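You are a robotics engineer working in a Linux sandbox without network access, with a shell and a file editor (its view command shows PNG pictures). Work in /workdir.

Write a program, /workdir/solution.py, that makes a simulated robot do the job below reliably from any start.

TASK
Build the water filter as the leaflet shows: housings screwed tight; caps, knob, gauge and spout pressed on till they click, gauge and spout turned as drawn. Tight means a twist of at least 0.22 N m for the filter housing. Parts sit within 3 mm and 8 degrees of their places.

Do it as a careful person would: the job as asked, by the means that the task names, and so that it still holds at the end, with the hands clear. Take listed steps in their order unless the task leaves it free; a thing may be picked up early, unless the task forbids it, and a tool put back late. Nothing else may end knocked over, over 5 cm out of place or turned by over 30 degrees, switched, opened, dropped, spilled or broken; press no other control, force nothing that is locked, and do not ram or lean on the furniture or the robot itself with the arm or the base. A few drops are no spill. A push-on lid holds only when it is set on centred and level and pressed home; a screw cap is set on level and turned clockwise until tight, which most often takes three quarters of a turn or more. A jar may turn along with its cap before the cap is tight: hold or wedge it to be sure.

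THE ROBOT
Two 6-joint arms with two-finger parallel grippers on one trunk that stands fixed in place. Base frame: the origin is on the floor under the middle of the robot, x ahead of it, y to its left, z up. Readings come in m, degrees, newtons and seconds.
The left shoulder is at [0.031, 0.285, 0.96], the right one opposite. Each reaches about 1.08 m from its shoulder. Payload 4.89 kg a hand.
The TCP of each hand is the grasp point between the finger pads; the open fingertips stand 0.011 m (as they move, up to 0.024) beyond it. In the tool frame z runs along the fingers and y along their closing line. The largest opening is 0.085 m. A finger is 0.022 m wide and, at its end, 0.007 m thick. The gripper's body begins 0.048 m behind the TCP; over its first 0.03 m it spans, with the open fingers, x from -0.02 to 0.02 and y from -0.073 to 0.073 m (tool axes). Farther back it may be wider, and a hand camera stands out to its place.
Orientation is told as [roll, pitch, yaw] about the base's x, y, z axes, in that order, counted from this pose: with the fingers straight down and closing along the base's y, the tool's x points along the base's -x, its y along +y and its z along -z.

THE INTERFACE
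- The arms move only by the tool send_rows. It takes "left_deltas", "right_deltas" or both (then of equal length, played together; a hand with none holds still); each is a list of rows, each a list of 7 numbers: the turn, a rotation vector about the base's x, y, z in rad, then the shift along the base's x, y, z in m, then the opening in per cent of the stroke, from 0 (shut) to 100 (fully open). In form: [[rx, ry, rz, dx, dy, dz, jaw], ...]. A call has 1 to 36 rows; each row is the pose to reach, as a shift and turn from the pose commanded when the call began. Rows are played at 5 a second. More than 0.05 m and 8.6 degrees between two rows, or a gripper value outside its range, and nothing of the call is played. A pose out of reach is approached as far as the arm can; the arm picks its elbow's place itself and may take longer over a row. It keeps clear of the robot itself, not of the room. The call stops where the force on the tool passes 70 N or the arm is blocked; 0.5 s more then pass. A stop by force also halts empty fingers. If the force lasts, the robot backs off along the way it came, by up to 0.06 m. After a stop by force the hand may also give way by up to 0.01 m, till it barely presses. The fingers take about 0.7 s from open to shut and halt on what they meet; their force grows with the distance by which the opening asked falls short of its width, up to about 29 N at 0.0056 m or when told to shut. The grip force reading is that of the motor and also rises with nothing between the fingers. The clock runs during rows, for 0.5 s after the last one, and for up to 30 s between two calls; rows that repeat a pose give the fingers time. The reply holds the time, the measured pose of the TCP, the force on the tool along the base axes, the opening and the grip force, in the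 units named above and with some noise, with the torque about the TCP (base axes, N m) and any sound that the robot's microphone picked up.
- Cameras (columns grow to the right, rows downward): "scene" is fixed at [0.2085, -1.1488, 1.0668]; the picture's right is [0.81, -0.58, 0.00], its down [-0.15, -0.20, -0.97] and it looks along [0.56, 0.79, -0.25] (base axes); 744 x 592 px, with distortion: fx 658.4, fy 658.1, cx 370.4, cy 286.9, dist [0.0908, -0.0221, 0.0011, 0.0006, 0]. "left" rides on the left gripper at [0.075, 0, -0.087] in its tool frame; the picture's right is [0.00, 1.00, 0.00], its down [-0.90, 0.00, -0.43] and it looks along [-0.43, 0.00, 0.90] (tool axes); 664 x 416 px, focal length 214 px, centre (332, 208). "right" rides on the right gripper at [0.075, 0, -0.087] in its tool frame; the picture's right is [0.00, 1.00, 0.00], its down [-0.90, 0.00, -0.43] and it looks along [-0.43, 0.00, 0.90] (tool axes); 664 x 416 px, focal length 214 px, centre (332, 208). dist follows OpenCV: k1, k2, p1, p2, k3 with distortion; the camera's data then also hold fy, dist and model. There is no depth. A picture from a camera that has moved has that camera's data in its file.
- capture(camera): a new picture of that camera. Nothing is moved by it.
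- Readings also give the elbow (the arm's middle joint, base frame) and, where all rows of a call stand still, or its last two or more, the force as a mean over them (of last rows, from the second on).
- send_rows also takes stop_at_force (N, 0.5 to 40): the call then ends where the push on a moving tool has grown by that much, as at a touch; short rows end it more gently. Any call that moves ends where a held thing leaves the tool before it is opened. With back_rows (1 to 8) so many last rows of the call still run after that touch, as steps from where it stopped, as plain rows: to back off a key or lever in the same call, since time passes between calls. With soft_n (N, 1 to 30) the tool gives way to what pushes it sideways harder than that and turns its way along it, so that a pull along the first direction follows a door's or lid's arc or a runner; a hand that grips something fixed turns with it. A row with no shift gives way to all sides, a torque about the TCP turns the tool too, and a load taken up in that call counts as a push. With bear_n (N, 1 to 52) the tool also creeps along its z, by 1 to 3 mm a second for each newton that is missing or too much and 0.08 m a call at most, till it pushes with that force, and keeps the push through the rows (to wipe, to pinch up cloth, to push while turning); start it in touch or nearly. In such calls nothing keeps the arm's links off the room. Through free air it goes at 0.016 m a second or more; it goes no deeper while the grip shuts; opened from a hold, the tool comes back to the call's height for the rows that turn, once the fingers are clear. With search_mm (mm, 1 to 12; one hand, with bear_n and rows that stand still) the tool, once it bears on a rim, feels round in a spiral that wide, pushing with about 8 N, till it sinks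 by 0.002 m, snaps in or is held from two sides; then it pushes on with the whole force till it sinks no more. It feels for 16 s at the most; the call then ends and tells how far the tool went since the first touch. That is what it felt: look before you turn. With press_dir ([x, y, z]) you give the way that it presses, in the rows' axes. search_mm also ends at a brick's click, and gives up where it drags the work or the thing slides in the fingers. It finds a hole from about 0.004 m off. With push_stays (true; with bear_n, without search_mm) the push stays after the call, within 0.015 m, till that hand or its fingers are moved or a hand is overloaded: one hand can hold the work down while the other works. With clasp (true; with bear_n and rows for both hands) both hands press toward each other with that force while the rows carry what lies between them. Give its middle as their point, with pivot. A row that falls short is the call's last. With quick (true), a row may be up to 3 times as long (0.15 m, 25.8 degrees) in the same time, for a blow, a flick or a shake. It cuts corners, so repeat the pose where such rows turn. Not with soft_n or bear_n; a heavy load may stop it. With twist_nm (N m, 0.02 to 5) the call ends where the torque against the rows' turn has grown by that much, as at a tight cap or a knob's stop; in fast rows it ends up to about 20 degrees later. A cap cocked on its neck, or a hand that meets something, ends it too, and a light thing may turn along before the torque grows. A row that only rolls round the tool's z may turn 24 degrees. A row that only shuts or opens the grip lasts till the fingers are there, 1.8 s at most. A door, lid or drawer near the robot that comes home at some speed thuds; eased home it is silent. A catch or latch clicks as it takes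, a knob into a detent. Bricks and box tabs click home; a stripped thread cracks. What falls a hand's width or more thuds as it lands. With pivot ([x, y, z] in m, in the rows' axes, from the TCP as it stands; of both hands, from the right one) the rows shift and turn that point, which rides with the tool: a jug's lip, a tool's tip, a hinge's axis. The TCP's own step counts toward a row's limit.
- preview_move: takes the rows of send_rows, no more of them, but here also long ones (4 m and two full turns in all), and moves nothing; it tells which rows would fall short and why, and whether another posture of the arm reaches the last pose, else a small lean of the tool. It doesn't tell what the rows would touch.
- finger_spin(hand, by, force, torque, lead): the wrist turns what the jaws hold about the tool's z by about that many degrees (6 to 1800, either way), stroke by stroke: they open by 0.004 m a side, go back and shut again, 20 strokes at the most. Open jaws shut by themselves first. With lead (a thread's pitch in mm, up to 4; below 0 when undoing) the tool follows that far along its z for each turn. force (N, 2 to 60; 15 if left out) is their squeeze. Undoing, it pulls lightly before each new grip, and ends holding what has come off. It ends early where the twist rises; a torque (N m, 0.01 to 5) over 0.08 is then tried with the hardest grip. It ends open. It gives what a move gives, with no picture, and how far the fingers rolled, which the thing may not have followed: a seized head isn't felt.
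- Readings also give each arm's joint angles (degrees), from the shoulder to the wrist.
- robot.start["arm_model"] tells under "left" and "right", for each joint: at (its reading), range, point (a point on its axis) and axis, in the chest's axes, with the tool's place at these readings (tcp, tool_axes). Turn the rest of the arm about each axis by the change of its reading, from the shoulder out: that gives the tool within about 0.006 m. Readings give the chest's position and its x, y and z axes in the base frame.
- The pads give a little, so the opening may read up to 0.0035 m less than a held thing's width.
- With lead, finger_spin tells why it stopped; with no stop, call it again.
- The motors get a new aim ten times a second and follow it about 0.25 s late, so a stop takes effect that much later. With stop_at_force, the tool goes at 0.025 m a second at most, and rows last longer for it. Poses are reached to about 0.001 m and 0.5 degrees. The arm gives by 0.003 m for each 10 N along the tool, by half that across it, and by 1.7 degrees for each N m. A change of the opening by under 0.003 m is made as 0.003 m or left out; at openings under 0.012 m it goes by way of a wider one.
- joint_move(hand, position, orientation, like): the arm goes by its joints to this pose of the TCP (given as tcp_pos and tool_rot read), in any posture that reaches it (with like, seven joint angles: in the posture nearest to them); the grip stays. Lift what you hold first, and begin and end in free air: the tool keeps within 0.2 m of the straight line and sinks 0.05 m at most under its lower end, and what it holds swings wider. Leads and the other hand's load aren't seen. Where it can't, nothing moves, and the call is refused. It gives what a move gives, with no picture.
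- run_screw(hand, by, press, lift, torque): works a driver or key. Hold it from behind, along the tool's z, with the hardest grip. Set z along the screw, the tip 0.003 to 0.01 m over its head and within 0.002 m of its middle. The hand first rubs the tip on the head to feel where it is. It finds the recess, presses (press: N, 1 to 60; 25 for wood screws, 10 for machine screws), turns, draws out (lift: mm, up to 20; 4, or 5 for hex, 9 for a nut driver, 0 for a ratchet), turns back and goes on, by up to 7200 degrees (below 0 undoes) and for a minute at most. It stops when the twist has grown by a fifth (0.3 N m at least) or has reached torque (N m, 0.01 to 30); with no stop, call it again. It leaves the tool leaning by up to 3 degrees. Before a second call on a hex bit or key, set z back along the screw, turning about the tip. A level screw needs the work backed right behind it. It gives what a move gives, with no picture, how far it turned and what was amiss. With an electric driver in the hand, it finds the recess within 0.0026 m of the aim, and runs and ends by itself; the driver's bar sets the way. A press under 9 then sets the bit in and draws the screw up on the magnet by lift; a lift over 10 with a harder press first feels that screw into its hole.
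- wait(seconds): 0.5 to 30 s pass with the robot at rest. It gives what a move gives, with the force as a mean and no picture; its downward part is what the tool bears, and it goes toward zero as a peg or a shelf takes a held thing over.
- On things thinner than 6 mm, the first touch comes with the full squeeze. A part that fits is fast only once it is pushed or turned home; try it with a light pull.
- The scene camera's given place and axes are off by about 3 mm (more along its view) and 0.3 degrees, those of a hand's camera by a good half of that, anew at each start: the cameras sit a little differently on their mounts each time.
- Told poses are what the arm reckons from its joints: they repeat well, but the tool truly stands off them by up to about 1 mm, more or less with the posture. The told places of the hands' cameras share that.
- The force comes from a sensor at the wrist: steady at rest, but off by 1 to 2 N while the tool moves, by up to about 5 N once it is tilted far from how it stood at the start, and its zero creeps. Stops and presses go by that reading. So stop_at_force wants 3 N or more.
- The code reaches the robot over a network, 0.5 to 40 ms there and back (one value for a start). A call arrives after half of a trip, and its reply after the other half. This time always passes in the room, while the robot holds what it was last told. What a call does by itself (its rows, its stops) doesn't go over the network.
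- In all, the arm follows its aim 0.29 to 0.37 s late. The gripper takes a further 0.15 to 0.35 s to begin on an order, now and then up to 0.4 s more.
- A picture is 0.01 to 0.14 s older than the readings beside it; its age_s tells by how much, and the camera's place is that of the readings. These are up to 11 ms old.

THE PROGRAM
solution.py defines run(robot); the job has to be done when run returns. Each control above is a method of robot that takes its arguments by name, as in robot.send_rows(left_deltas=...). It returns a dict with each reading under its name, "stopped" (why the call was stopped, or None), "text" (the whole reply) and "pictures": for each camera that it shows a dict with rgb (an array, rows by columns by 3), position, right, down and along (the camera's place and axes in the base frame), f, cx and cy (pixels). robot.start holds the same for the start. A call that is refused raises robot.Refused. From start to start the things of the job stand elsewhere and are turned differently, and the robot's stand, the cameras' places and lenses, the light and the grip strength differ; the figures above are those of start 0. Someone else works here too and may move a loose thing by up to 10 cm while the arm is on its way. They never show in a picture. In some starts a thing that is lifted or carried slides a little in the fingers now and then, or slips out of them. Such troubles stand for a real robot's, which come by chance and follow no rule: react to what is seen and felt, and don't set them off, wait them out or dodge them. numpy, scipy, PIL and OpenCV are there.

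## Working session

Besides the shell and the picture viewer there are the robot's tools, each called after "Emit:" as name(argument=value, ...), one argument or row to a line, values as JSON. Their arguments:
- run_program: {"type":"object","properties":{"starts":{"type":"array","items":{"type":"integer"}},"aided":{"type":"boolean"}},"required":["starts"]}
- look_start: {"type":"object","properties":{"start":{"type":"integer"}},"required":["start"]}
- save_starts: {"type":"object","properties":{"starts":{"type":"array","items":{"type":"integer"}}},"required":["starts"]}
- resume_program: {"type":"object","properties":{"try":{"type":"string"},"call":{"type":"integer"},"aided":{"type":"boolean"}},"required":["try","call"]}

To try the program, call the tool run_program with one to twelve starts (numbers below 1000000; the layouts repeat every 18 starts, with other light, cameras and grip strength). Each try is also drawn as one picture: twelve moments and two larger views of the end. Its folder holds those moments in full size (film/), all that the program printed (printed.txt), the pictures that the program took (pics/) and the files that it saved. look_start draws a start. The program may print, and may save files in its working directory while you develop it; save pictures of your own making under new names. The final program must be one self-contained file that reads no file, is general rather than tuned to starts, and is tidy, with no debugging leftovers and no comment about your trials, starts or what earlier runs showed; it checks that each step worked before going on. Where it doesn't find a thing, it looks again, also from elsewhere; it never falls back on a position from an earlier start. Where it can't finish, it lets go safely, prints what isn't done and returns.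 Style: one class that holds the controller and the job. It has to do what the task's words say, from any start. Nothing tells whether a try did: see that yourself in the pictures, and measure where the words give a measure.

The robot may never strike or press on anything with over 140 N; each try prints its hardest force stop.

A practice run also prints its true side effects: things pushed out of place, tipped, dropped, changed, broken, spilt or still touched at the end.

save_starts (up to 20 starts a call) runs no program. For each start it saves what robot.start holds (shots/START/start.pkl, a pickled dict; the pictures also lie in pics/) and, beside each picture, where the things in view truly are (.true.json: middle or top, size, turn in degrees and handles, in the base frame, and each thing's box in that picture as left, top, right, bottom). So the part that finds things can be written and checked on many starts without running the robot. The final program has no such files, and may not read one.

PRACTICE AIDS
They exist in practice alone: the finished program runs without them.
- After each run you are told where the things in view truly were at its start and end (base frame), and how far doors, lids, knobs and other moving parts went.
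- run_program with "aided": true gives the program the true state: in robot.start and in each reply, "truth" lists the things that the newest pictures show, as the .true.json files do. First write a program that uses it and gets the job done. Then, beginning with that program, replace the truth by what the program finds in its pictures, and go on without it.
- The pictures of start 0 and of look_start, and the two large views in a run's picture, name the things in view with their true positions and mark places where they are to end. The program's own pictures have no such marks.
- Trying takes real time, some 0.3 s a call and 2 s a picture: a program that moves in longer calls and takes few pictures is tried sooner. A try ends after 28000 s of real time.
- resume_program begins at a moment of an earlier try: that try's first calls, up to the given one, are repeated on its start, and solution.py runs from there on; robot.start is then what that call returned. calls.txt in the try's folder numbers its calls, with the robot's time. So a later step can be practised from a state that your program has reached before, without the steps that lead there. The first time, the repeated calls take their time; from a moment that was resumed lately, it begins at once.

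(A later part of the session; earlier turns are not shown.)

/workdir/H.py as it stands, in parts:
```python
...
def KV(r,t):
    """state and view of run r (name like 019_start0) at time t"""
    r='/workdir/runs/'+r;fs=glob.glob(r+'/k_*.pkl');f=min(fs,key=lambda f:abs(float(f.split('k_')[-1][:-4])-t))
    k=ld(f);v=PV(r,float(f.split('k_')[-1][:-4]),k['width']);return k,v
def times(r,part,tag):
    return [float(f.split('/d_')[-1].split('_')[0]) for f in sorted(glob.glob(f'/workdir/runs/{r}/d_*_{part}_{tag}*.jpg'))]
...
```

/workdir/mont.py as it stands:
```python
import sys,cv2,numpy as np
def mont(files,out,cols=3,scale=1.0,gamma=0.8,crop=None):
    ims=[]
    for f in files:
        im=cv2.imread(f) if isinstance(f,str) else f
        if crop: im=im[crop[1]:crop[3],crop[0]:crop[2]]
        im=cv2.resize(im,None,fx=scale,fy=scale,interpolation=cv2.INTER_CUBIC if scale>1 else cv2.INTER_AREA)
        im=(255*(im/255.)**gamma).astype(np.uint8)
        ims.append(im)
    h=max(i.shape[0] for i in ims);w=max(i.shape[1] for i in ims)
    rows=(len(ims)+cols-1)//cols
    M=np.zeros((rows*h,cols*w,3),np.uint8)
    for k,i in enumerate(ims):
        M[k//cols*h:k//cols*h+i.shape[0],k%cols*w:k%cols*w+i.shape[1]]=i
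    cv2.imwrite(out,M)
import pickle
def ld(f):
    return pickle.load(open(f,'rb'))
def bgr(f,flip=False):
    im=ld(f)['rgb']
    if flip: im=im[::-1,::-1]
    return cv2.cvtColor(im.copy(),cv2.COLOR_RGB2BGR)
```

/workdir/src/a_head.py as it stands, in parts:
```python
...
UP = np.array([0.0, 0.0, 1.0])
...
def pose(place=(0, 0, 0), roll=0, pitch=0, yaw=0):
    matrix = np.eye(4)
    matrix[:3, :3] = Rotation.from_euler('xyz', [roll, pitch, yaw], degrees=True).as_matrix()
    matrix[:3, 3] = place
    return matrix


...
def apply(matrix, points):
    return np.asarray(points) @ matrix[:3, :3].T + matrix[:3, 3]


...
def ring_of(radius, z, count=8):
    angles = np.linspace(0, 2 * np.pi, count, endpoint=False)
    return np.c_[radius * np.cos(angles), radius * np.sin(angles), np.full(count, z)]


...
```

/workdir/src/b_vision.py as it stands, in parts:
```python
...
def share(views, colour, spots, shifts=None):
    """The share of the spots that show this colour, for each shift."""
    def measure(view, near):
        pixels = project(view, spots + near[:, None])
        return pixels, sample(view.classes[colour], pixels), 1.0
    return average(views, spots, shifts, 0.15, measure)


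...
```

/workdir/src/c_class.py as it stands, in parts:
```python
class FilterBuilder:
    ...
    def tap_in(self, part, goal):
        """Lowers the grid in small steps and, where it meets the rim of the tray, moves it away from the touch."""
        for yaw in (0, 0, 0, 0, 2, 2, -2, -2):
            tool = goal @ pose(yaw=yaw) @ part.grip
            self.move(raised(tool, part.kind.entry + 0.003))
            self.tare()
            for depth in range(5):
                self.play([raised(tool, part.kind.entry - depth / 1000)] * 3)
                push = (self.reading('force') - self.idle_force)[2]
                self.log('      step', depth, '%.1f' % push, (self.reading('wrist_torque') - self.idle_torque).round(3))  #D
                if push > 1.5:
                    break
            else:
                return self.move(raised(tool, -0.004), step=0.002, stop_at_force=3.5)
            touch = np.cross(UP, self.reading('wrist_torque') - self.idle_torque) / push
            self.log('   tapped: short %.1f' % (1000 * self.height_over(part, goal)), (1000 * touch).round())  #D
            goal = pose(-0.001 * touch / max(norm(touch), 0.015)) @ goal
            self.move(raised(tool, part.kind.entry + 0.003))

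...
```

View /workdir/m.png

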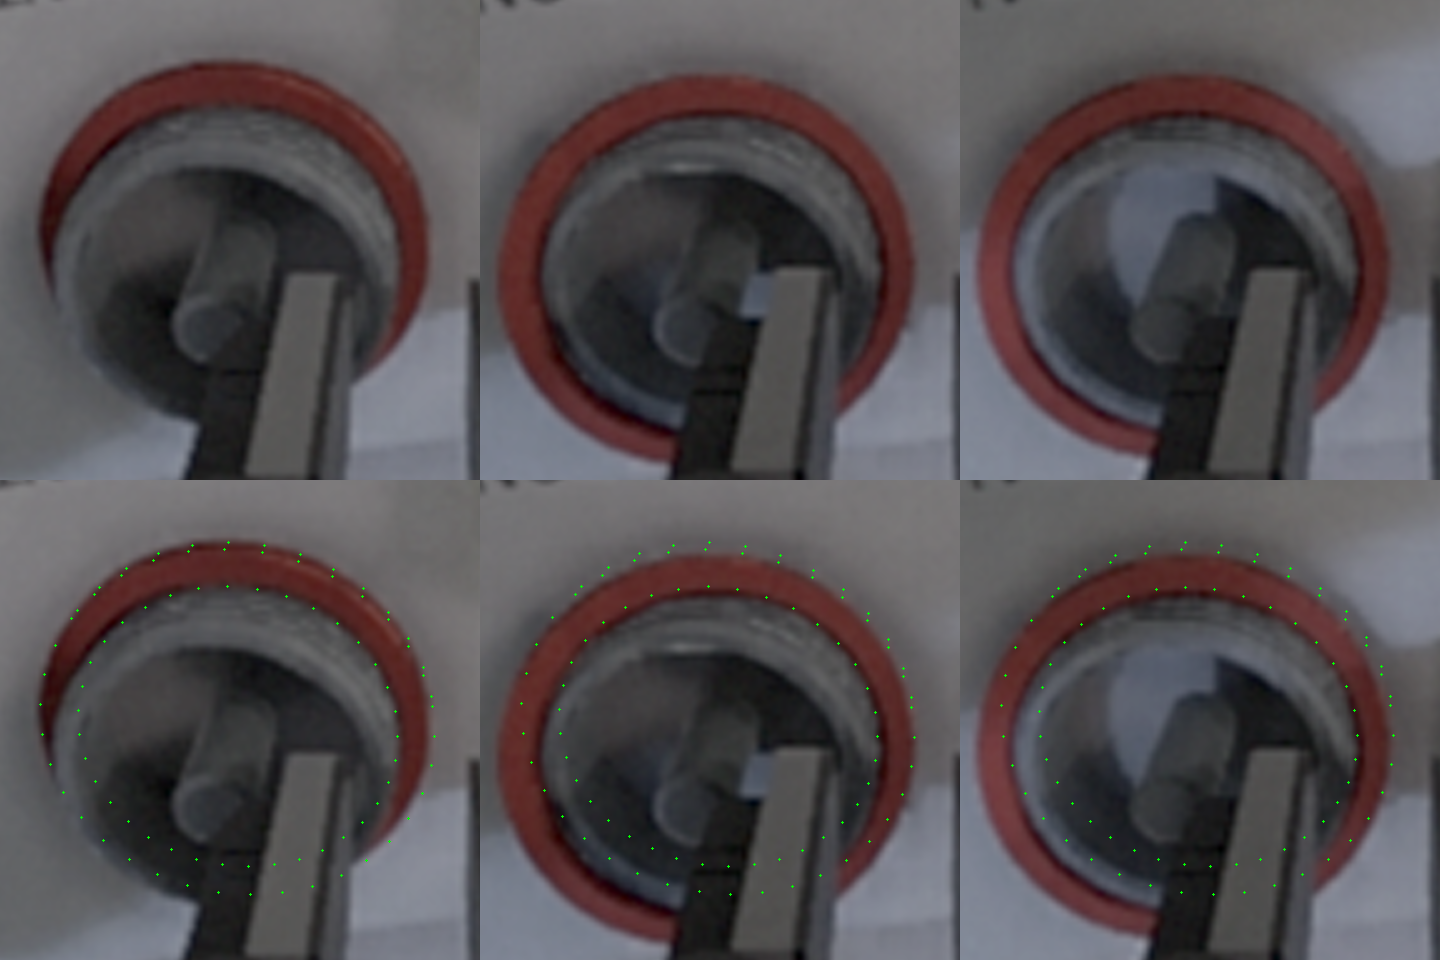

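```bash
cd /workdir && cat > t36.py <<'EOF'
from H import *
def hang(views,seat):
    spots=ring_of(.025,.0025,36)
    S=[share(views,'red',apply(seat@pose(.007*UP,pitch=15,yaw=y),spots))[0] for y in range(0,360,30)]
    return share(views,'red',apply(seat,spots))[0],max(S)
O=[]
for r in sorted(glob.glob('runs/019*')+glob.glob('runs/02[0-5]*'))[int(sys.argv[1])::2]:
    r=r[5:]
    for n in (1,2,3):
        for t in times(r,'seal%d'%n,'confirm1'):
            try: k,v=KV(r,t)
            except Exception as e: continue
            seat=k['base']@k['parts'][n-1]['seat']
            tt=[(q['tilt'],round(1000*q['centre'][2])) for q in k['truth'] or [] if 'seal' in q['name'] and norm(q['centre']-seat[:3,3])<.03]
            a,b=hang([v],seat);O.append((round(b-a,2),round(a,2),r,n,tt))
O.sort(reverse=True)
for o in O[:14]: print(*o)
print([float(o[0]) for o in O[14:]]);print([o for o in O[14:] if o[4] and o[4][0][1]>741]);print(sorted(float(o[1]) for o in O[14:]))
EOF
python3 t36.py 0 > o1.txt 2>&1 & python3 t36.py 1 > o2.txt 2>&1; wait; cat o1.txt o2.txt
```

```text
0.4 0.25 023_start2 1 [(16, 749)]
0.23 0.61 025_start5 3 [(13, 748)]
0.2 0.64 025_start5 2 [(17, 749)]
0.07 0.59 025_start9 1 [(0, 740)]
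0.06 0.54 024_start1025 1 []
0.05 0.52 024_start1009 1 []
0.04 0.59 024_start1025 2 []
0.04 0.59 024_start1018 1 []
0.04 0.58 025_start1022 1 [(0, 740)]
0.04 0.58 024_start1025 3 []
0.03 0.56 025_start9 3 [(0, 740)]
0.02 0.61 025_start17 2 [(0, 740)]
0.02 0.59 025_start9 2 [(0, 740)]
0.02 0.59 025_start17 3 [(0, 740)]
[0.02, 0.02, 0.02, 0.02, 0.02, 0.02, 0.01, 0.01, 0.01, 0.01, 0.0, 0.0, -0.01, -0.01, -0.01, -0.01, -0.01, -0.01, -0.01, -0.02, -0.03]
[]
[0.55, 0.55, 0.56, 0.56, 0.58, 0.58, 0.58, 0.58, 0.58, 0.58, 0.58, 0.58, 0.59, 0.59, 0.61, 0.61, 0.61, 0.61, 0.61, 0.61, 0.61]
0.28 0.56 025_start2 1 [(14, 749)]
0.23 0.61 024_start1016 2 []
0.23 0.59 024_start1010 1 []
0.22 0.62 023_start10 2 [(15, 749)]
0.22 0.42 024_start1010 2 []
0.11 0.54 024_start1008 3 []
0.1 0.58 023_start5 3 [(180, 740)]
0.09 0.56 024_start1008 1 []
0.05 0.56 025_start7 1 [(0, 740)]
0.04 0.61 025_start0 2 [(0, 740)]
0.04 0.58 025_start7 3 [(0, 740)]
0.04 0.58 025_start0 3 [(0, 740)]
0.03 0.61 024_start1008 2 []
0.03 0.56 025_start7 2 [(0, 740)]
[0.02, 0.02, 0.02, 0.02, 0.02, 0.02, 0.02, 0.02, 0.01, 0.01, 0.01, 0.0, 0.0, 0.0, 0.0, 0.0, -0.01, -0.01, -0.01, -0.03, -0.03, -0.03, -0.04, -0.05, -0.06]
[]
[0.55, 0.55, 0.56, 0.58, 0.58, 0.58, 0.58, 0.58, 0.59, 0.59, 0.59, 0.59, 0.59, 0.59, 0.59, 0.61, 0.61, 0.61, 0.61, 0.61, 0.61, 0.61, 0.61, 0.61, 0.61]
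```

```bash
cd /workdir && for r in runs/025_*; do echo "${r: -4} $(awk '/== drip grid/{f=1} f && /in hand|tapped|MISAIM|seat off|SETB/ {s=$0; sub(/^ *[0-9.]+ +[0-9]+ +/,"",s);  printf "%s | ", s}' $r/log.txt | tr -s ' ' | sed 's/tapped: short/T/g' | cut -c1-250)"; done; awk '/== drip grid/{f=1} f && /step|tapped/' runs/025_start16/log.txt | head -24; for r in 0 15 5; do awk '/== drip tray/{f=1} /== drip grid/{f=0} f && /lowered|searched|in hand|base \[|confirm/' runs/025_start$r/log.txt | cut -c1-150; echo; done
```

```text
art0 SETBACK it slipped out of the fingers | in hand [ 1. -0.3 -0.2] 1.5 deg | MISAIM 0.92 -0.39 | T 18.3 [27. 35. -0.] | T 18.4 [ 3. 42. -0.] | T 19.0 [-23. -10. 0.] | T 19.0 [-29. -16. 0.] | T 18.6 [-19. -16. 0.] | T 18.5 [-6. 10. 0.] | T 18.3 [-4. 16. 
1009 in hand [ 0.7 0.1 -0.5] 1.1 deg | MISAIM -0.76 0.65 | seat off [-0.4 0.8 0.1] askew 0.8 | 
1011 in hand [ 1.5 -0.4 -0. ] 1.8 deg | MISAIM -0.44 0.9 | seat off [-0.7 0.5 -0. ] askew 1.1 | 
1022 in hand [ 1. -0. 0.1] 0.8 deg | MISAIM 0.82 -0.58 | T 17.9 [ 54. -42. 0.] | seat off [-0.3 0.2 -0.1] askew 2.2 | 
rt13 in hand [ 0.3 -0.4 0.2] 1.7 deg | MISAIM -0.16 0.99 | seat off [-0.4 0.6 -0.1] askew 0.2 | 
rt15 in hand [ 0. -0.2 -0.2] 1.7 deg | MISAIM 0.92 0.38 | T 18.1 [37. 17. -0.] | seat off [0.3 0.2 0.1] askew 0.5 | 
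rt16 in hand [ 0.1 0.3 -0.3] 1.5 deg | MISAIM 0.89 -0.46 | T 18.1 [ -0. -10. 0.] | T 18.1 [-11. 22. 0.] | T 18.0 [24. 27. -0.] | T 18.6 [ 12. -12. 0.] | T 18.6 [19. 0. -0.] | T 18.7 [-26. -22. 0.] | seat off [0.3 1.5 0.1] askew 0.8 | 
rt17 in hand [ 0.6 -0.1 -0.5] 1.7 deg | MISAIM -0.09 1.0 | T 19.1 [ 7. 20. -0.] | seat off [-0.5 0.3 0.1] askew 1.2 | 
art2 in hand [0.8 0.1 0.1] 1.4 deg | MISAIM 0.76 0.65 | T 18.1 [34. 14. -0.] | T 17.9 [-7. 34. 0.] | seat off [ 0.2 1.6 -0.1] askew 2.2 | 
art5 in hand [0.6 0.2 0.1] 1.7 deg | MISAIM -0.97 -0.24 | in hand [0.7 0.1 0.3] 1.1 deg | seat off [0.4 0.2 0.2] askew 0.2 | 
art7 in hand [ 1.5 -0.2 0.3] 2.0 deg | MISAIM 1.0 -0.03 | T 18.7 [ 52. -13. 0.] | T 19.0 [21. 0. -0.] | seat off [-0.9 0.4 0. ] askew 1.1 | 
art9 in hand [ 0.6 0.1 -0.4] 1.4 deg | MISAIM 0.43 -0.9 | T 19.2 [-35. 15. 0.] | T 19.0 [ 12. -24. 0.] | T 19.0 [ 4. -42. 0.] | seat off [-0.9 1.4 0. ] askew 2.3 | 
 216.5    21       step 0 -0.8 [ 0.   -0.03  0.01]
 217.8    21       step 1 -0.9 [0.02 0.04 0.01]
 219.1    21       step 2 3.1 [-0.03  0.   -0.03]
 219.1    21    tapped: short 18.1 [ -0. -10.   0.]
 222.6    21       step 0 1.2 [0.06 0.04 0.02]
 223.9    21       step 1 2.7 [0.06 0.03 0.  ]
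 223.9    21    tapped: short 18.1 [-11.  22.   0.]
 227.4    21       step 0 0.8 [ 0.03 -0.04  0.02]
 228.7    21       step 1 1.2 [ 0.04 -0.03  0.01]
 230.0    21       step 2 3.3 [ 0.09 -0.08  0.  ]
 230.0    21    tapped: short 18.0 [24. 27. -0.]
 233.6    21       step 0 0.3 [ 0.03 -0.01  0.  ]
 234.9    21       step 1 1.6 [-0.02 -0.02  0.01]
 234.9    21    tapped: short 18.6 [ 12. -12.   0.]
 238.4    21       step 0 0.3 [ 0.01 -0.1   0.03]
 239.7    21       step 1 2.7 [ 0.   -0.05  0.01]
 239.7    21    tapped: short 18.6 [19.  0. -0.]
 243.2    21       step 0 0.0 [-0.06 -0.03  0.  ]
 244.5    21       step 1 2.3 [-0.05  0.06  0.01]
 244.5    21    tapped: short 18.7 [-26. -22.   0.]
 248.1    21       step 0 0.7 [-0.06 -0.01  0.  ]
 249.3    21       step 1 1.0 [-0.02 -0.03  0.  ]
 250.7    21       step 2 0.9 [-0.08 -0.01 -0.01]
 252.0    21       step 3 1.0 [ 0.   -0.03 -0.01]
 191.6    19       in hand [-1.1 -0.2  0.2] 0.6 deg
 191.6    19    base [1.1 0.3] 0.59 [769.4 -91.2 736. ] tilt 0.0 yaw -92.7 err [ 2.4 -0.2  0. ] yaw -93 tilt 0
 194.7    19    lowered: short 4.4 [-0.1  0.5 -1.7]
 212.2    19    searched: short -0.3 [-9.1 -3.6 10.9]
 216.4    19    confirm1 0.63 [ 733.5 -226.7  748.9] tilt 2.3 yaw -95.0 err [ 3.5 -0.7 -0.1] yaw -94 tilt 0

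 180.8    19       in hand [-0.6 -0.1  0.2] 0.7 deg
 180.8    19    base [0.4 0.3] 0.60 [ 736.  -157.5  736. ] tilt 0.0 yaw -88.8 err [ 1.  -0.5  0. ] yaw -89 tilt 0
 183.7    19    lowered: short 3.9 [-1.5 -0.9  0.5]
 201.1    19    searched: short -0.4 [-6.1 -9.8  9.3]
 207.1    19    confirm1 0.63 [ 708.9 -294.1  748.6] tilt 2.7 yaw -89.4 err [ 2.9 -0.1 -0.4] yaw -89 tilt 0

 185.7    19       in hand [ 0.9  0.2 -0.2] 0.5 deg
 185.7    19    base [1.  0.5] 0.52 [706.6 -96.1 736. ] tilt 0.0 yaw -86.5 err [0.6 1.9 0. ] yaw -86 tilt 0
 188.7    19    lowered: short 3.9 [-0.3  0.3 -1.5]
 206.2    20    searched: short 0.2 [9.7 6.5 5.3]
 212.5    20    confirm1 0.67 [ 685.6 -233.8  748.6] tilt 2.4 yaw -85.3 err [ 2.6  1.2 -0.4] yaw -85 tilt 0
```

```bash
cd /workdir && for r in runs/024_*; do awk '/== /{p=$4" "$5} /searched|aim:|askew [-0-9.]*$/ && !/seat off/ {s=$0; sub(/^ *[0-9.]+ +[0-9]+ +/,"",s); printf "%s: %s | ", p, substr(s,1,19)} /confirm3/{printf "%s: c3 | ",p}' $r/log.txt | tr -s ' '| cut -c1-250; echo; done;  awk '/== drip tray/{f=1} f' runs/025_start0/log.txt | grep -v " step \|  other \|stopped in row\|ways" | cut -c1-160 | head -60
```

```text
centring ring: searched: short -0. | gauge : askew 1.0 | drip tray: searched: short 0.0 | spout : askew 0.8 | 

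housing 3: c3 | white cap: searched: short 0.1 | white cap: c3 | gauge : askew 1.0 | knob : searched: short 0.2 | drip tray: searched: short 0.2 | spout : askew -1.4 | 

black cap: searched: short 0.8 | gauge : askew 3.0 | knob : searched: short -1. | spout : askew -1.5 | 

white cap: searched: short 0.0 | blue cap: searched: short 0.3 | gauge : searched: short 1.3 | gauge : aim: askew 0.2 | gauge : askew 2.0 | spout : askew -1.3 | 

black cap: searched: short 1.3 | gauge : searched: short 1.4 | gauge : aim: askew -0.7 | gauge : askew 0.0 | spout : askew -0.9 | 

sediment cartridge: searched: short -0. | mineral cartridge: searched: short -0. | black cap: searched: short -0. | blue cap: searched: short 0.1 | gauge : searched: short 1.8 | gauge : aim: askew -0.6 | gauge : askew -2.0 | knob : searched: short 1.

gauge : askew 1.0 | spout : askew 0.1 | 

black cap: searched: short -0. | blue cap: searched: short -0. | gauge : askew 2.0 | spout : askew 1.0 | 

blue cap: searched: short -0. | gauge : askew -2.0 | spout : askew -0.4 | 


mineral cartridge: searched: short 0.2 | black cap: searched: short -0. | gauge : askew 1.0 | drip tray: searched: short 1.4 | spout : askew -1.0 | 

sediment cartridge: searched: short -0. | white cap: searched: short -0. | blue cap: searched: short -0. | gauge : searched: short 0.8 | gauge : aim: askew 0.8 | gauge : askew 0.0 | drip tray: searched: short -0. | spout : searched: short 1.2 | spout

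 160.5    18 == drip tray
 167.3    18    sight1 0.73 [ 819.3 -434.5  730. ] tilt 0.0 yaw 4.8 err [ 1.3 -0.5  0. ] yaw 5 tilt 0
 167.3    19    plan right cost 5.7 lean 20 yaw 95 -> -3 [-0.  -5.3 31.7] gaps 9 5
 174.4    19    sight2 0.77 [ 819.1 -433.8  730. ] tilt 0.0 yaw 4.7 err [1.1 0.2 0. ] yaw 5 tilt 0
 180.4    19    width 0.054 [-0.5  1.8  3.3]
 191.6    19    held 0.49 [ 733.9 -225.2  768.2] tilt 0.7 yaw -92.6 err [0.9 0.8 0.2] yaw -93 tilt 0
 191.6    19       in hand [-1.1 -0.2  0.2] 0.6 deg
 191.6    19       base edges 510 0.59
 191.6    19    base [1.1 0.3] 0.59 [769.4 -91.2 736. ] tilt 0.0 yaw -92.7 err [ 2.4 -0.2  0. ] yaw -93 tilt 0
 194.7    19    lowered: short 4.4 [-0.1  0.5 -1.7]
 212.2    19    searched: short -0.3 [-9.1 -3.6 10.9]
 216.4    19    confirm1 0.63 [ 733.5 -226.7  748.9] tilt 2.3 yaw -95.0 err [ 3.5 -0.7 -0.1] yaw -94 tilt 0
 216.4    19       seat off [ 2.2 -0.8 -0.1] askew -2.2
 216.4    19 == drip grid
 220.2    19    sight1 0.60 [ 733.  -636.5  727.5] tilt 0.0 yaw 32.7 err [ 1.  -0.5  0.5] yaw -147 tilt 0
 220.2    20    plan right cost 1.8 lean 0 yaw -57 -> -3 [ 0.   0.  43.6] gaps 65 7
 223.7    20    sight2 0.68 [ 732.9 -636.7  727.5] tilt 0.0 yaw 32.9 err [ 0.9 -0.7  0.5] yaw -147 tilt 0
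 229.0    20    width 0.0118 [0.8 0.9 0. ]
 234.3    20 SETBACK it slipped out of the fingers
 234.3    20 == drip grid
 243.2    20       base edges 823 0.68
 243.2    20    base [-1.9 -2.5] 0.68 [767.5 -93.7 736. ] tilt 0.0 yaw -93.2 err [ 1.5 -0.7  0. ] yaw -93 tilt 0
 259.1    24    search drip grid [(0.7, 0, [733.0, -476.0, 736.0])]
 280.9    29    identified [(0.69, 0), (0.68, 0), (0.68, 0), (0.66, 0), (0.65, 0), (0.32, 1), (0.28, 0), (0.28, 11)]
 280.9    29    sight3 0.70 [ 732.7 -475.8  736.5] tilt 0.0 yaw 51.6 err [ 0.7 -0.8  0.5] yaw -128 tilt 0
 280.9    29    plan right cost 1.6 lean 0 yaw -38 -> -3 [ 0.   0.  43.6] gaps 12 7
 292.2    30    sight4 0.74 [ 732.8 -475.8  736.5] tilt 0.0 yaw 51.6 err [ 0.8 -0.8  0.5] yaw -128 tilt 0
 297.6    30    width 0.0118 [ 0.5  0.6 -0.5]
 303.1    30    held 0.52 [ 730.7 -226.8  790.7] tilt 0.8 yaw 87.6 err [0.7 0.2 0.7] yaw -93 tilt 1
 303.1    30       in hand [ 1.  -0.3 -0.2] 1.5 deg
 303.1    30       base edges 645 0.58
 303.1    30    base [-0.1 -0.3] 0.58 [767.4 -93.9 736. ] tilt 0.0 yaw -93.1 err [ 1.4 -0.9  0. ] yaw -93 tilt 0
 304.4    30 MISAIM 0.92 -0.39
 310.6    30    tapped: short 18.3 [27. 35. -0.]
 315.4    30    tapped: short 18.4 [ 3. 42. -0.]
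 320.3    30    tapped: short 19.0 [-23. -10.   0.]
 325.1    30    tapped: short 19.0 [-29. -16.   0.]
 330.0    30    tapped: short 18.6 [-19. -16.   0.]
 334.8    30    tapped: short 18.5 [-6. 10.  0.]
 341.0    30    tapped: short 18.3 [-4. 16.  0.]
 345.8    30    tapped: short 19.0 [  6. -25.   0.]
 349.4    30    held 0.56 [ 731.4 -227.5  789.4] tilt 0.9 yaw 86.8 err [ 1.4 -0.5 -0.6] yaw -94 tilt 1
 349.4    30       in hand [ 0.3 -0.1  0.4] 1.1 deg
 349.4    30       base edges 639 0.58
 349.4    30    base [0.1 0.1] 0.58 [767.5 -93.9 736. ] tilt 0.0 yaw -93.1 err [ 1.5 -0.9  0. ] yaw -93 tilt 0
 364.2    30    confirm1 0.64 [ 731.9 -226.7  759. ] tilt 0.4 yaw -93.4 err [ 1.9 -0.7  0. ] yaw -94 tilt 0
 364.2    30       seat off [-0.5  0.8  0. ] askew -0.3
 370.0    30 END ['sediment cartridge', 'carbon cartridge', 'mineral cartridge', 'centring ring 1', 'centring ring 2', 'centring ring 3', 'housing 1', 'housing 
```

```bash
cd /workdir && ls && wc -l src/*.py && cat ed.py build.py
```

```text
H.py
R.pkl
ba.pkl
ba.py
build.py
bun.py
devbase.py
devcal.py
dry.py
dry2.py
e1.py
e10.py
e11.py
e12.py
e2.py
e3.py
e4.py
e5.py
e6.py
e7.py
e8.py
e9.py
ed.py
geo.py
grid.pkl
lib0.py
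m.png
mont.py
mounts.pkl
o1.txt
o2.txt
p1.py
p2.py
parts.py
parts2.py
pics
runs
sh2.sh
shots
show.sh
solution.py
src
src_018
src_019
src_019b
src_021
src_023
src_024
start0
t1.py
t10.py
t11.py
t12.py
t13.py
t14.py
t15.py
t16.py
t17.py
t18.py
t19.py
t2.py
t20.py
t21.py
t22.py
t23.py
t24.py
t25.py
t26.py
t27.py
t3.py
t30.py
t31.py
t32.py
t33.py
t34.py
t35.py
t36.py
t4.py
t5.py
t6.py
t7.py
t8.py
t9.py
tmpd
v
vis.py
  332 src/a_head.py
  335 src/b_vision.py
 1086 src/c_class.py
 1753 total
import re
def sub(f,a,b,n=1):
    f='/workdir/src/'+{'a':'a_head.py','b':'b_vision.py','c':'c_class.py'}[f];s=open(f).read()
    assert s.count(a)>=1,('missing',a[:70]);assert n==0 or s.count(a)==n,('count',s.count(a),a[:70])
    open(f,'w').write(s.replace(a,b))
def func(f,name,new):
    f='/workdir/src/'+{'a':'a_head.py','b':'b_vision.py','c':'c_class.py'}[f];L=open(f).read().split('\n')
    i=[k for k,l in enumerate(L) if re.match(r'(    )?def %s\('%name,l)];assert len(i)==1,(name,i);i=i[0]
    ind=len(L[i])-len(L[i].lstrip());j=i+1
    while j<len(L) and (not L[j].strip() or L[j].strip()=='#D' or len(L[j])-len(L[j].lstrip())>ind): j+=1
    while not L[j-1].strip() or L[j-1].strip()=='#D': j-=1
    L[i:j]=new.strip('\n').split('\n') if new else [];open(f,'w').write('\n'.join(L))
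import glob,sys
s=''.join(open(f).read() for f in sorted(glob.glob('/workdir/src/*.py')))
if 'final' in sys.argv: s=''.join(l for l in s.splitlines(True) if not l.rstrip().endswith('#D'))
for a in sys.argv[1:]:
    if a.startswith('{'): s=s.replace('TEST = {}','TEST = '+a)
compile(s,'solution.py','exec');open('/workdir/solution.py','w').write(s);print(len(s.splitlines()),'lines')
```

```bash
cd /workdir && cat src/a_head.py
```

```text
"""Builds the water filter: seals, cartridges, centring rings, housings, caps, gauge, knob, tray, grid, spout.

Parts are found by laying their edges and colours onto the pictures of the hand cameras. The tables of
shapes are written in millimetres, with the origin under the middle of a part. All else is in metres and
degrees, and a pose is a 4 x 4 matrix.
"""
import time  #D
from itertools import product
from types import SimpleNamespace as Record

import cv2
import numpy as np
from numpy.linalg import inv, norm
from scipy.spatial.transform import Rotation

UP = np.array([0.0, 0.0, 1.0])
LEVELS = TABLE, BOARD, RAILS, DECK = 0.710, 0.719, 0.726, 0.738  # heights of what parts rest on
CELL = 0.003                                                     # of the map of the table
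MAP = np.stack(np.meshgrid(np.arange(0.42, 1.05, CELL), np.arange(-0.85, 0.7, CELL), indexing='ij'), -1)
SIDES = {'left': 1, 'right': -1}
STROKE = 0.085
STIFFNESS = np.array([5000, 5000, 2400])                         # N/m, of the arm with the fingers down
HOVER = 0.012                                                    # a part is lined up this far over its socket
THREAD_TRAVEL, THREAD_PITCH = 0.009, 0.003
TIGHT = 0.36                                                     # N m, well over the twist that is asked
CLICKS = 'click', 'snap'
TEST = {}  #D
SURVEY = {'left': [(0.65, 0.17), (0.78, 0.20), (0.78, 0.36), (0.65, 0.42)],
          'right': [(0.65, -0.66), (0.78, -0.58), (0.65, -0.42), (0.78, -0.32), (0.71, -0.12)]}


# Poses

def pose(place=(0, 0, 0), roll=0, pitch=0, yaw=0):
    matrix = np.eye(4)
    matrix[:3, :3] = Rotation.from_euler('xyz', [roll, pitch, yaw], degrees=True).as_matrix()
    matrix[:3, 3] = place
    return matrix


def tool_pose(place, roll=0, pitch=0, yaw=0):
    return pose(place, roll, pitch, yaw) * [-1, 1, -1, 1]


def apply(matrix, points):
    return np.asarray(points) @ matrix[:3, :3].T + matrix[:3, 3]


def raised(matrix, height):
    return pose(height * UP) @ matrix


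def nudged(matrix, change, frame):
    """The pose after a shift (mm) and a turn along and about the axes of the frame."""
    return frame @ pose(np.divide(change[:3], 1000), *change[3:6]) @ inv(frame) @ matrix


def apart(first, second):
    """The distance and the angle between two poses."""
    turn = Rotation.from_matrix(first[:3, :3] @ second[:3, :3].T)
    return norm(first[:3, 3] - second[:3, 3]), np.degrees(turn.magnitude())


def tilt(matrix):
    return np.degrees(np.arccos(np.clip(matrix[2, 2], -1, 1)))


def heading(matrix):
    """The yaw of poses whose y axis is about level."""
    return np.degrees(np.arctan2(-matrix[..., 0, 1], matrix[..., 1, 1]))


def leaned(matrix, lean, centre):
    """The pose after the least turn about the centre that brings it to this tilt."""
    axis = np.cross(UP, matrix[:3, 2] + [1e-9, 0, 0])
    turn = np.eye(4)
    turn[:3, :3] = Rotation.from_rotvec(axis / norm(axis) * (lean - tilt(matrix)), degrees=True).as_matrix()
    return pose(centre) @ turn @ pose(-centre) @ matrix


def wrap(angle, period=360):
    return (angle + period / 2) % period - period / 2


def lattice(reach, step, heights=(0,)):
    """Shifts on a square lattice that is given in millimetres."""
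    steps = np.arange(-reach, reach + 0.1, step)
    return np.array(list(product(steps, steps, heights))) / 1000


SPINS = np.array([pose(yaw=yaw) for yaw in range(0, 360, 10)])


# The arms and hands

def fingertip(opening):
    """How far the fingertips stand beyond the TCP."""
    return 0.0113 + 0.0572 * (np.sqrt(1 - (opening / 0.1144 - 0.103) ** 2) - 0.767)


def hand_boxes(opening):
    """The hand as boxes in the tool frame: pads, fingers, links, palm, flange, camera, plug and wrist."""
    half, tip = opening / 2, fingertip(opening)
    finger = np.array([[[-0.011, half, tip - 0.038], [0.011, half + 0.0075, tip]],
                       [[-0.011, half, tip - 0.05], [0.011, half + 0.0125, tip - 0.015]],
                       [[-0.02, half - 0.003, -0.065], [0.02, half + 0.031, tip - 0.044]]])
    body = [[[-0.02, -0.068, -0.105], [0.02, 0.068, -0.055]], [[-0.04, -0.04, -0.145], [0.04, 0.04, -0.09]],
            [[0.055, -0.018, -0.115], [0.1, 0.018, -0.075]], [[-0.068, -0.015, -0.12], [-0.03, 0.015, -0.08]],
            [[-0.045, -0.045, -0.29], [0.045, 0.045, -0.145]]]
    return np.vstack([np.stack([finger, finger * [1, -1, 1]], 1).reshape(6, 2, 3), body])


def corners(boxes):
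    return np.stack([boxes[:, ends, [0, 1, 2]] for ends in product((0, 1), repeat=3)], 1)


def distance_to_boxes(points, boxes, frames):
    """For each frame, the least distance between the points and the boxes that ride on it."""
    local = ((points - frames[:, None, :3, 3]) @ frames[:, :3, :3]).astype(np.float32)
    squares = [(np.maximum(abs(local - box.mean(0)) - abs(box[1] - box[0]) / 2, 0) ** 2).sum(2).min(1, initial=1)
               for box in boxes.astype(np.float32)]
    return np.sqrt(np.min(squares, axis=0))


def arm_posture(hand, tools):
    """For tool poses: the arm's bearing, and where the forearm ends, ahead of and above the shoulder."""
    fingers = tools[..., :3, 2]
    x, y, z = (tools[..., :3, 3] - 0.2423 * fingers - [0.06, 0.42 * SIDES[hand], 0.96]).T
    bearing = np.arctan2(y, x) + SIDES[hand] * np.arcsin(np.minimum(0.1333 / np.hypot(x, y), 1))
    cos, sin = np.cos(bearing), np.sin(bearing)
    slope = np.arctan2(fingers[..., 0] * cos + fingers[..., 1] * sin, -fingers[..., 2])
    return np.degrees(bearing), x * cos + y * sin - 0.0997 * np.cos(slope), z - 0.0997 * np.sin(slope)


def reachable(hand, tools, span=0.803, twist=150):
    bearing, ahead, above = arm_posture(hand, tools)
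    return (np.hypot(ahead, above) < span) & (above > -0.11) & (abs(wrap(heading(tools) - bearing)) < twist)


def between(hand, start, end, shares):
    """Tool poses on the straight way; the wrist turns the way round that its joint allows."""
    ends = []
    for tool in (start, end):
        roll, pitch, yaw = Rotation.from_matrix(tool[:3, :3] * [-1, 1, -1]).as_euler('xyz', degrees=True)
        bearing = arm_posture(hand, tool)[0]
        ends.append(np.r_[tool[:3, 3], roll, pitch, bearing + wrap(yaw - bearing)])
    values = ends[0] + np.outer(shares, ends[1] - ends[0])
    return np.array([tool_pose(value[:3], *value[3:]) for value in values]), norm((ends[1] - ends[0])[3:])


# The parts

def edge_rows(points, along, face, wall, radius=0.0):
    """Edge samples: place, direction, the normals of the two faces that meet there, and a radius.

    With a radius, the sample lies on the outline of a round body about that place and direction.
    """
    columns = [np.broadcast_to(column, points.shape) for column in (points / 1000, along, face, wall)]
    return np.hstack(columns + [np.full((len(points), 1), radius / 1000)])


def ring_of(radius, z, count=8):
    angles = np.linspace(0, 2 * np.pi, count, endpoint=False)
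    return np.c_[radius * np.cos(angles), radius * np.sin(angles), np.full(count, z)]


def circle(radius, z, face=1, wall=False):
    out = ring_of(1, 0, int(np.clip(1.8 * radius, 12, 36)))
    return edge_rows(radius * out + z * UP, np.cross(UP, out), face * UP, out if wall else face * UP)


def square(half, z, face=1, wall=False):
    out = np.repeat(ring_of(1, 0, 4), 8, axis=0)
    along = np.cross(UP, out)
    points = half * (out + np.tile(np.linspace(-0.82, 0.82, 8), 4)[:, None] * along) + z * UP
    return edge_rows(points, along, face * UP, out if wall else face * UP)


def bars(offsets, half, z, count):
    points = np.array([(x, y, z) for x in offsets for y in np.linspace(-half, half, count)])
    return edge_rows(points, [0, 1, 0], UP, UP)


def tube(path, radius, face=0):
    along = np.gradient(path, axis=0)
    along /= norm(along, axis=1, keepdims=True)
    return np.vstack([edge_rows(path, along, face * UP, face * UP, side * radius) for side in (1, -1)])


def flanks(radius, low, high):
    count = int(np.clip((high - low) / 4, 2, 12))
    return tube(np.linspace(low, high, 2 * count + 1)[1::2, None] * UP, radius)


def cylinder(radius, low, high):
    return np.vstack([circle(radius, high, 1, True), circle(radius, low, -1, True), flanks(radius, low, high)])


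def bend(y, z, radius, start, count):
    angles = np.radians(np.linspace(start, start - 90, count))
    return np.c_[0 * angles, y + radius * np.cos(angles), z + radius * np.sin(angles)]


def behind_arch(shape):
    """The shape with normals that leave it unseen from where the spout's arch hides it."""
    return np.hstack([shape[:, :6], np.tile([1, -0.3, 0, -1, -0.3, 0], (len(shape), 1)), shape[:, 12:]])


def placed(shape, matrix):
    turned = [shape[:, first:first + 3] @ matrix[:3, :3].T for first in (3, 6, 9)]
    return np.hstack([apply(matrix, shape[:, :3]), *turned, shape[:, 12:]])


def hull_of(shape):
    """Points on the surface of a shape."""
    shape = shape[shape[:, 12] >= 0]
    cos, sin, _ = ring_of(1, 0, 10).T[..., None, None]
    around = cos * np.cross(shape[:, 3:6], [1, 0, 0]) + sin * [1, 0, 0]
    return np.unique((shape[:, :3] + shape[:, 12:] * around).reshape(-1, 3).round(4), axis=0)


def make_kind(shape, spots, finish, core=None, rests=(0, 90, 180), spins=(0, 0, 0, 0), sides=range(0, 360, 10),
              period=0, least=0.5, sway=0, **sizes):
    """A kind of part.

    spots: where its colour shows; finish: how it is fitted; core: what is round of a part that is not; rests
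    and spins: the tilts at which it can lie (only one if both faces are alike), and its turn about its own axis then; sides: from where it can be
    gripped; period: the turn after which it looks the same (0 if round); least: the match that counts as seen;
    sway: how far it may lean where it stands. Of the sizes, pinch and offset tell where it is gripped, depth
    how far the fingertips go past there, floor how low on the part they may go and graze how near to the
    ground, entry how far the part sinks into its socket, and spare and slack how much wider than the part the
    fingers open to grip it and to let it go.
    """
    usual = {'offset': 0, 'least_depth': -3.1, 'floor': -np.inf, 'graze': 1.2, 'spare': 12, 'slack': 7}
    sizes = {name: size / 1000 for name, size in {**usual, **sizes}.items()}
    shape = np.vstack(shape)
    hull = np.vstack([hull_of(shape), 0 * UP, sizes['height'] * UP])
    return Record(shape=shape, hull=hull, box=np.array([[hull.min(0), hull.max(0)]]), spots=spots / 1000, finish=finish,
                  core=core, rests=list(zip(rests, spins)), most_tilt=180 if len(rests) > 1 else 75,
                  sides=np.array(sides) // 10, period=period, least=least, sway=sway, **sizes,
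                  to_grip=sizes['width'] + sizes['spare'], to_free=sizes['width'] + sizes['slack'])


ARCH = np.vstack([bend(33.6, 101.9, 33.6, 180, 12), np.linspace([0, 37, 135.5], [0, 49, 135.5], 4),
                  bend(52.4, 117.9, 17.6, 90, 7), np.linspace([0, 70, 114], [0, 70, 103], 3)])
CREST = tube(np.vstack([bend(33.6, 101.9, 33.6, 135, 12)[:6], np.linspace([0, 36, 135.5], [0, 50, 135.5], 6),
                        bend(52.4, 117.9, 17.6, 90, 10)[:8]]), 5.45)
RISER = np.vstack([circle(12, 0, -1, True), behind_arch(np.vstack([circle(12, 29.5), flanks(12, 0, 29.5),
                                                                   flanks(5.4, 35, 100)]))])
STEM = np.vstack([circle(8.6, 0.5, -1), circle(5, 0.5, -1), tube(np.linspace(3, 9, 3)[:, None] * UP, 8.6, -1)])
SEAL = make_kind([circle(27.6, 3.8, 1, True), circle(27.6, 1, -1, True), circle(22.4, 3.8)], ring_of(25, 4),
                 'drop', rests=(0,), height=5, pinch=2.5, depth=7, least_depth=2.9, graze=-1, offset=24.6,
                 width=6.7, spare=8.5, entry=8)
CARTRIDGE = make_kind([cylinder(16.5, 0.5, 77.2), circle(5, 88.5, 1, True), flanks(5, 78, 88)], ring_of(12, 76),
                      'set', rests=(0, 90), height=90, pinch=62, depth=12, width=33, entry=23)
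RING = make_kind([cylinder(18, 1.5, 9.2), circle(5.2, 9.2)], ring_of(12, 8), 'set', rests=(0,),
                 height=10, pinch=6, depth=4, width=36, entry=12)
HOUSING = make_kind([cylinder(27.1, 1.2, 15.3), circle(22.5, 15.3), flanks(26.5, 15, 99), circle(26.5, 99, 1, True)],
                    ring_of(24.7, 14), 'screw', least=0.4,
                    height=104, pinch=86, depth=10, width=54, slack=12, entry=76)
CAP = make_kind([cylinder(11, 0.5, 14.4), circle(9.4, 17.1, 1, True), circle(5.2, 0, -1)], ring_of(7.5, 13), 'press',
                height=17.1, pinch=8.5, depth=5, width=21.5, entry=10)
GAUGE = make_kind([cylinder(17, 11.4, 22.3), circle(15.3, 24), STEM], ring_of(6, 24), 'press', rests=(0, 90, 54, 180),
                  period=360, height=24, pinch=19, depth=5, width=34, slack=6, entry=10)
KNOB = make_kind([cylinder(14.9, 12.8, 22), circle(12.1, 25.7), STEM], ring_of(8, 22), 'press',
                 rests=(0, 90, 64, 180), height=26, pinch=17, depth=8, width=30, entry=10)
TRAY = make_kind([square(27.3, 21, 1, True), square(24, 21), square(26.8, 0.5, -1, True)], ring_of(15, 15), 'set',
                 sides=(0, 90, 180, 270), period=90, height=22, pinch=17, depth=5, floor=8, width=54, entry=7)
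SLOTS = np.vstack([bars(np.outer([-1, 1], [8.2, 11.7, 14.7, 18, 20.2]).ravel(), 15, 15.6, 3),
                   placed(bars([-19.9, 19.9], 13.2, 15.6, 5), pose(yaw=90))])
GRID = make_kind([square(23.3, 15.6, 1, True), square(22.8, 0, -1, True), SLOTS, circle(5.6, 34.7),
                  flanks(5.7, 20, 34)], ring_of(15, 15), 'set',
                 rests=(0, 90, 90, 132), spins=(0, 0, 90, 0), period=180, least=0.42,
                 height=35, pinch=28, depth=9, floor=17.5, width=11.8, entry=19)
SPOUT = make_kind([RISER, tube(ARCH, 5.45)], np.vstack([[40 * UP, 60 * UP, 80 * UP], ARCH[::5]]), 'press',
                  core=np.vstack([cylinder(12, 0, 29.5), flanks(5.4, 35, 100)]), rests=(3, 90, 90, 63),
                  spins=(-90, 0, 180, -90), sides=(90, 270), period=360, least=0.42, sway=3,
                  height=135, pinch=92, depth=12, width=10.9, entry=17)
FLAT_SPOUT = Record(**{**vars(SPOUT), 'sides': np.array([0, 18]), 'pinch': 0.06, 'depth': 0.006})
UPTURNED_TRAY = Record(**{**vars(TRAY), 'pinch': 0.007, 'floor': -np.inf})
NECK = make_kind([cylinder(22.1, 28, 42.6), circle(18.5, 42.6), circle(5, 51)], ring_of(20.3, 42), None,
                 height=52, width=44)
POST, SPOUT_POST, FRAME = cylinder(4.9, 28, 37.6), cylinder(4.9, 28, 44.6), square(27.4, 34.2)
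RAIL_PAIR = bars([-21, -15, 15, 21], 29, 0, 13)
NECKS = [(-0.140, 0.028), (-0.058, 0.028), (0.024, 0.028)]
DECK_HALF = np.array([0.182, 0.072])

# The leaflet: name, kind, colour, socket, place on the base (to the right and to the back), height and yaw.
STEPS = [
    *[(f'seal {n + 1}', SEAL, 'red', None, neck, DECK, 0) for n, neck in enumerate(NECKS)],
    ('sediment cartridge', CARTRIDGE, 'white', NECK.shape, NECKS[0], DECK, 0),
    ('carbon cartridge', CARTRIDGE, 'black', NECK.shape, NECKS[1], DECK, 0),
    ('mineral cartridge', CARTRIDGE, 'blue', NECK.shape, NECKS[2], DECK, 0),
    *[(f'centring ring {n + 1}', RING, 'yellow', None, neck, 0.816, 0) for n, neck in enumerate(NECKS)],
    *[(f'housing {n + 1}', HOUSING, 'grey', None, neck, 0.743, 0) for n, neck in enumerate(NECKS)],
    ('white cap', CAP, 'white', POST, (-0.140, -0.042), DECK, 0),
    ('black cap', CAP, 'black', POST, (-0.058, -0.042), DECK, 0),
    ('blue cap', CAP, 'blue', POST, (0.024, -0.042), DECK, 0),
    ('gauge', GAUGE, 'white', POST, (-0.099, -0.042), DECK, 0),
    ('knob', KNOB, 'teal', POST, (0.074, -0.042), DECK, 0),
    ('drip tray', TRAY, 'grey', FRAME, (0.135, -0.029), DECK, 0),
    ('drip grid', GRID, 'grey', None, (0.135, -0.029), 0.7415, 0),
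    ('spout', SPOUT, 'busy', SPOUT_POST, (0.135, 0.046), DECK, 180),
]


def lowest(kind, matrix):
    return apply(matrix, kind.hull)[:, 2].min()


def resting(kind, matrix, level=0.0):
    """The pose, raised or lowered till the part rests on a surface at this level."""
    return raised(matrix, level - lowest(kind, matrix))


def lying(kind, lean, spin=0, yaw=0):
    """The pose of a part that rests with its middle over the origin."""
    return resting(kind, pose(pitch=lean, yaw=yaw) @ pose(-kind.height / 2 * UP, yaw=spin))


def middle(kind, matrix):
    return apply(matrix, kind.height / 2 * UP)


def grip_on(kind, lean, back=0.0, aside=0.0, roll=0):
    """The tool's pose in the frame of a part that it holds."""
    beyond = fingertip(kind.width) - kind.depth + back
    if kind is SEAL:  # both corners of the inner finger have to reach under the middle of the wall
        beyond -= 0.011 * abs(np.tan(np.radians(lean)))
    return tool_pose([0, kind.offset, kind.pinch], roll, lean) @ pose([aside, 0, -beyond])
```

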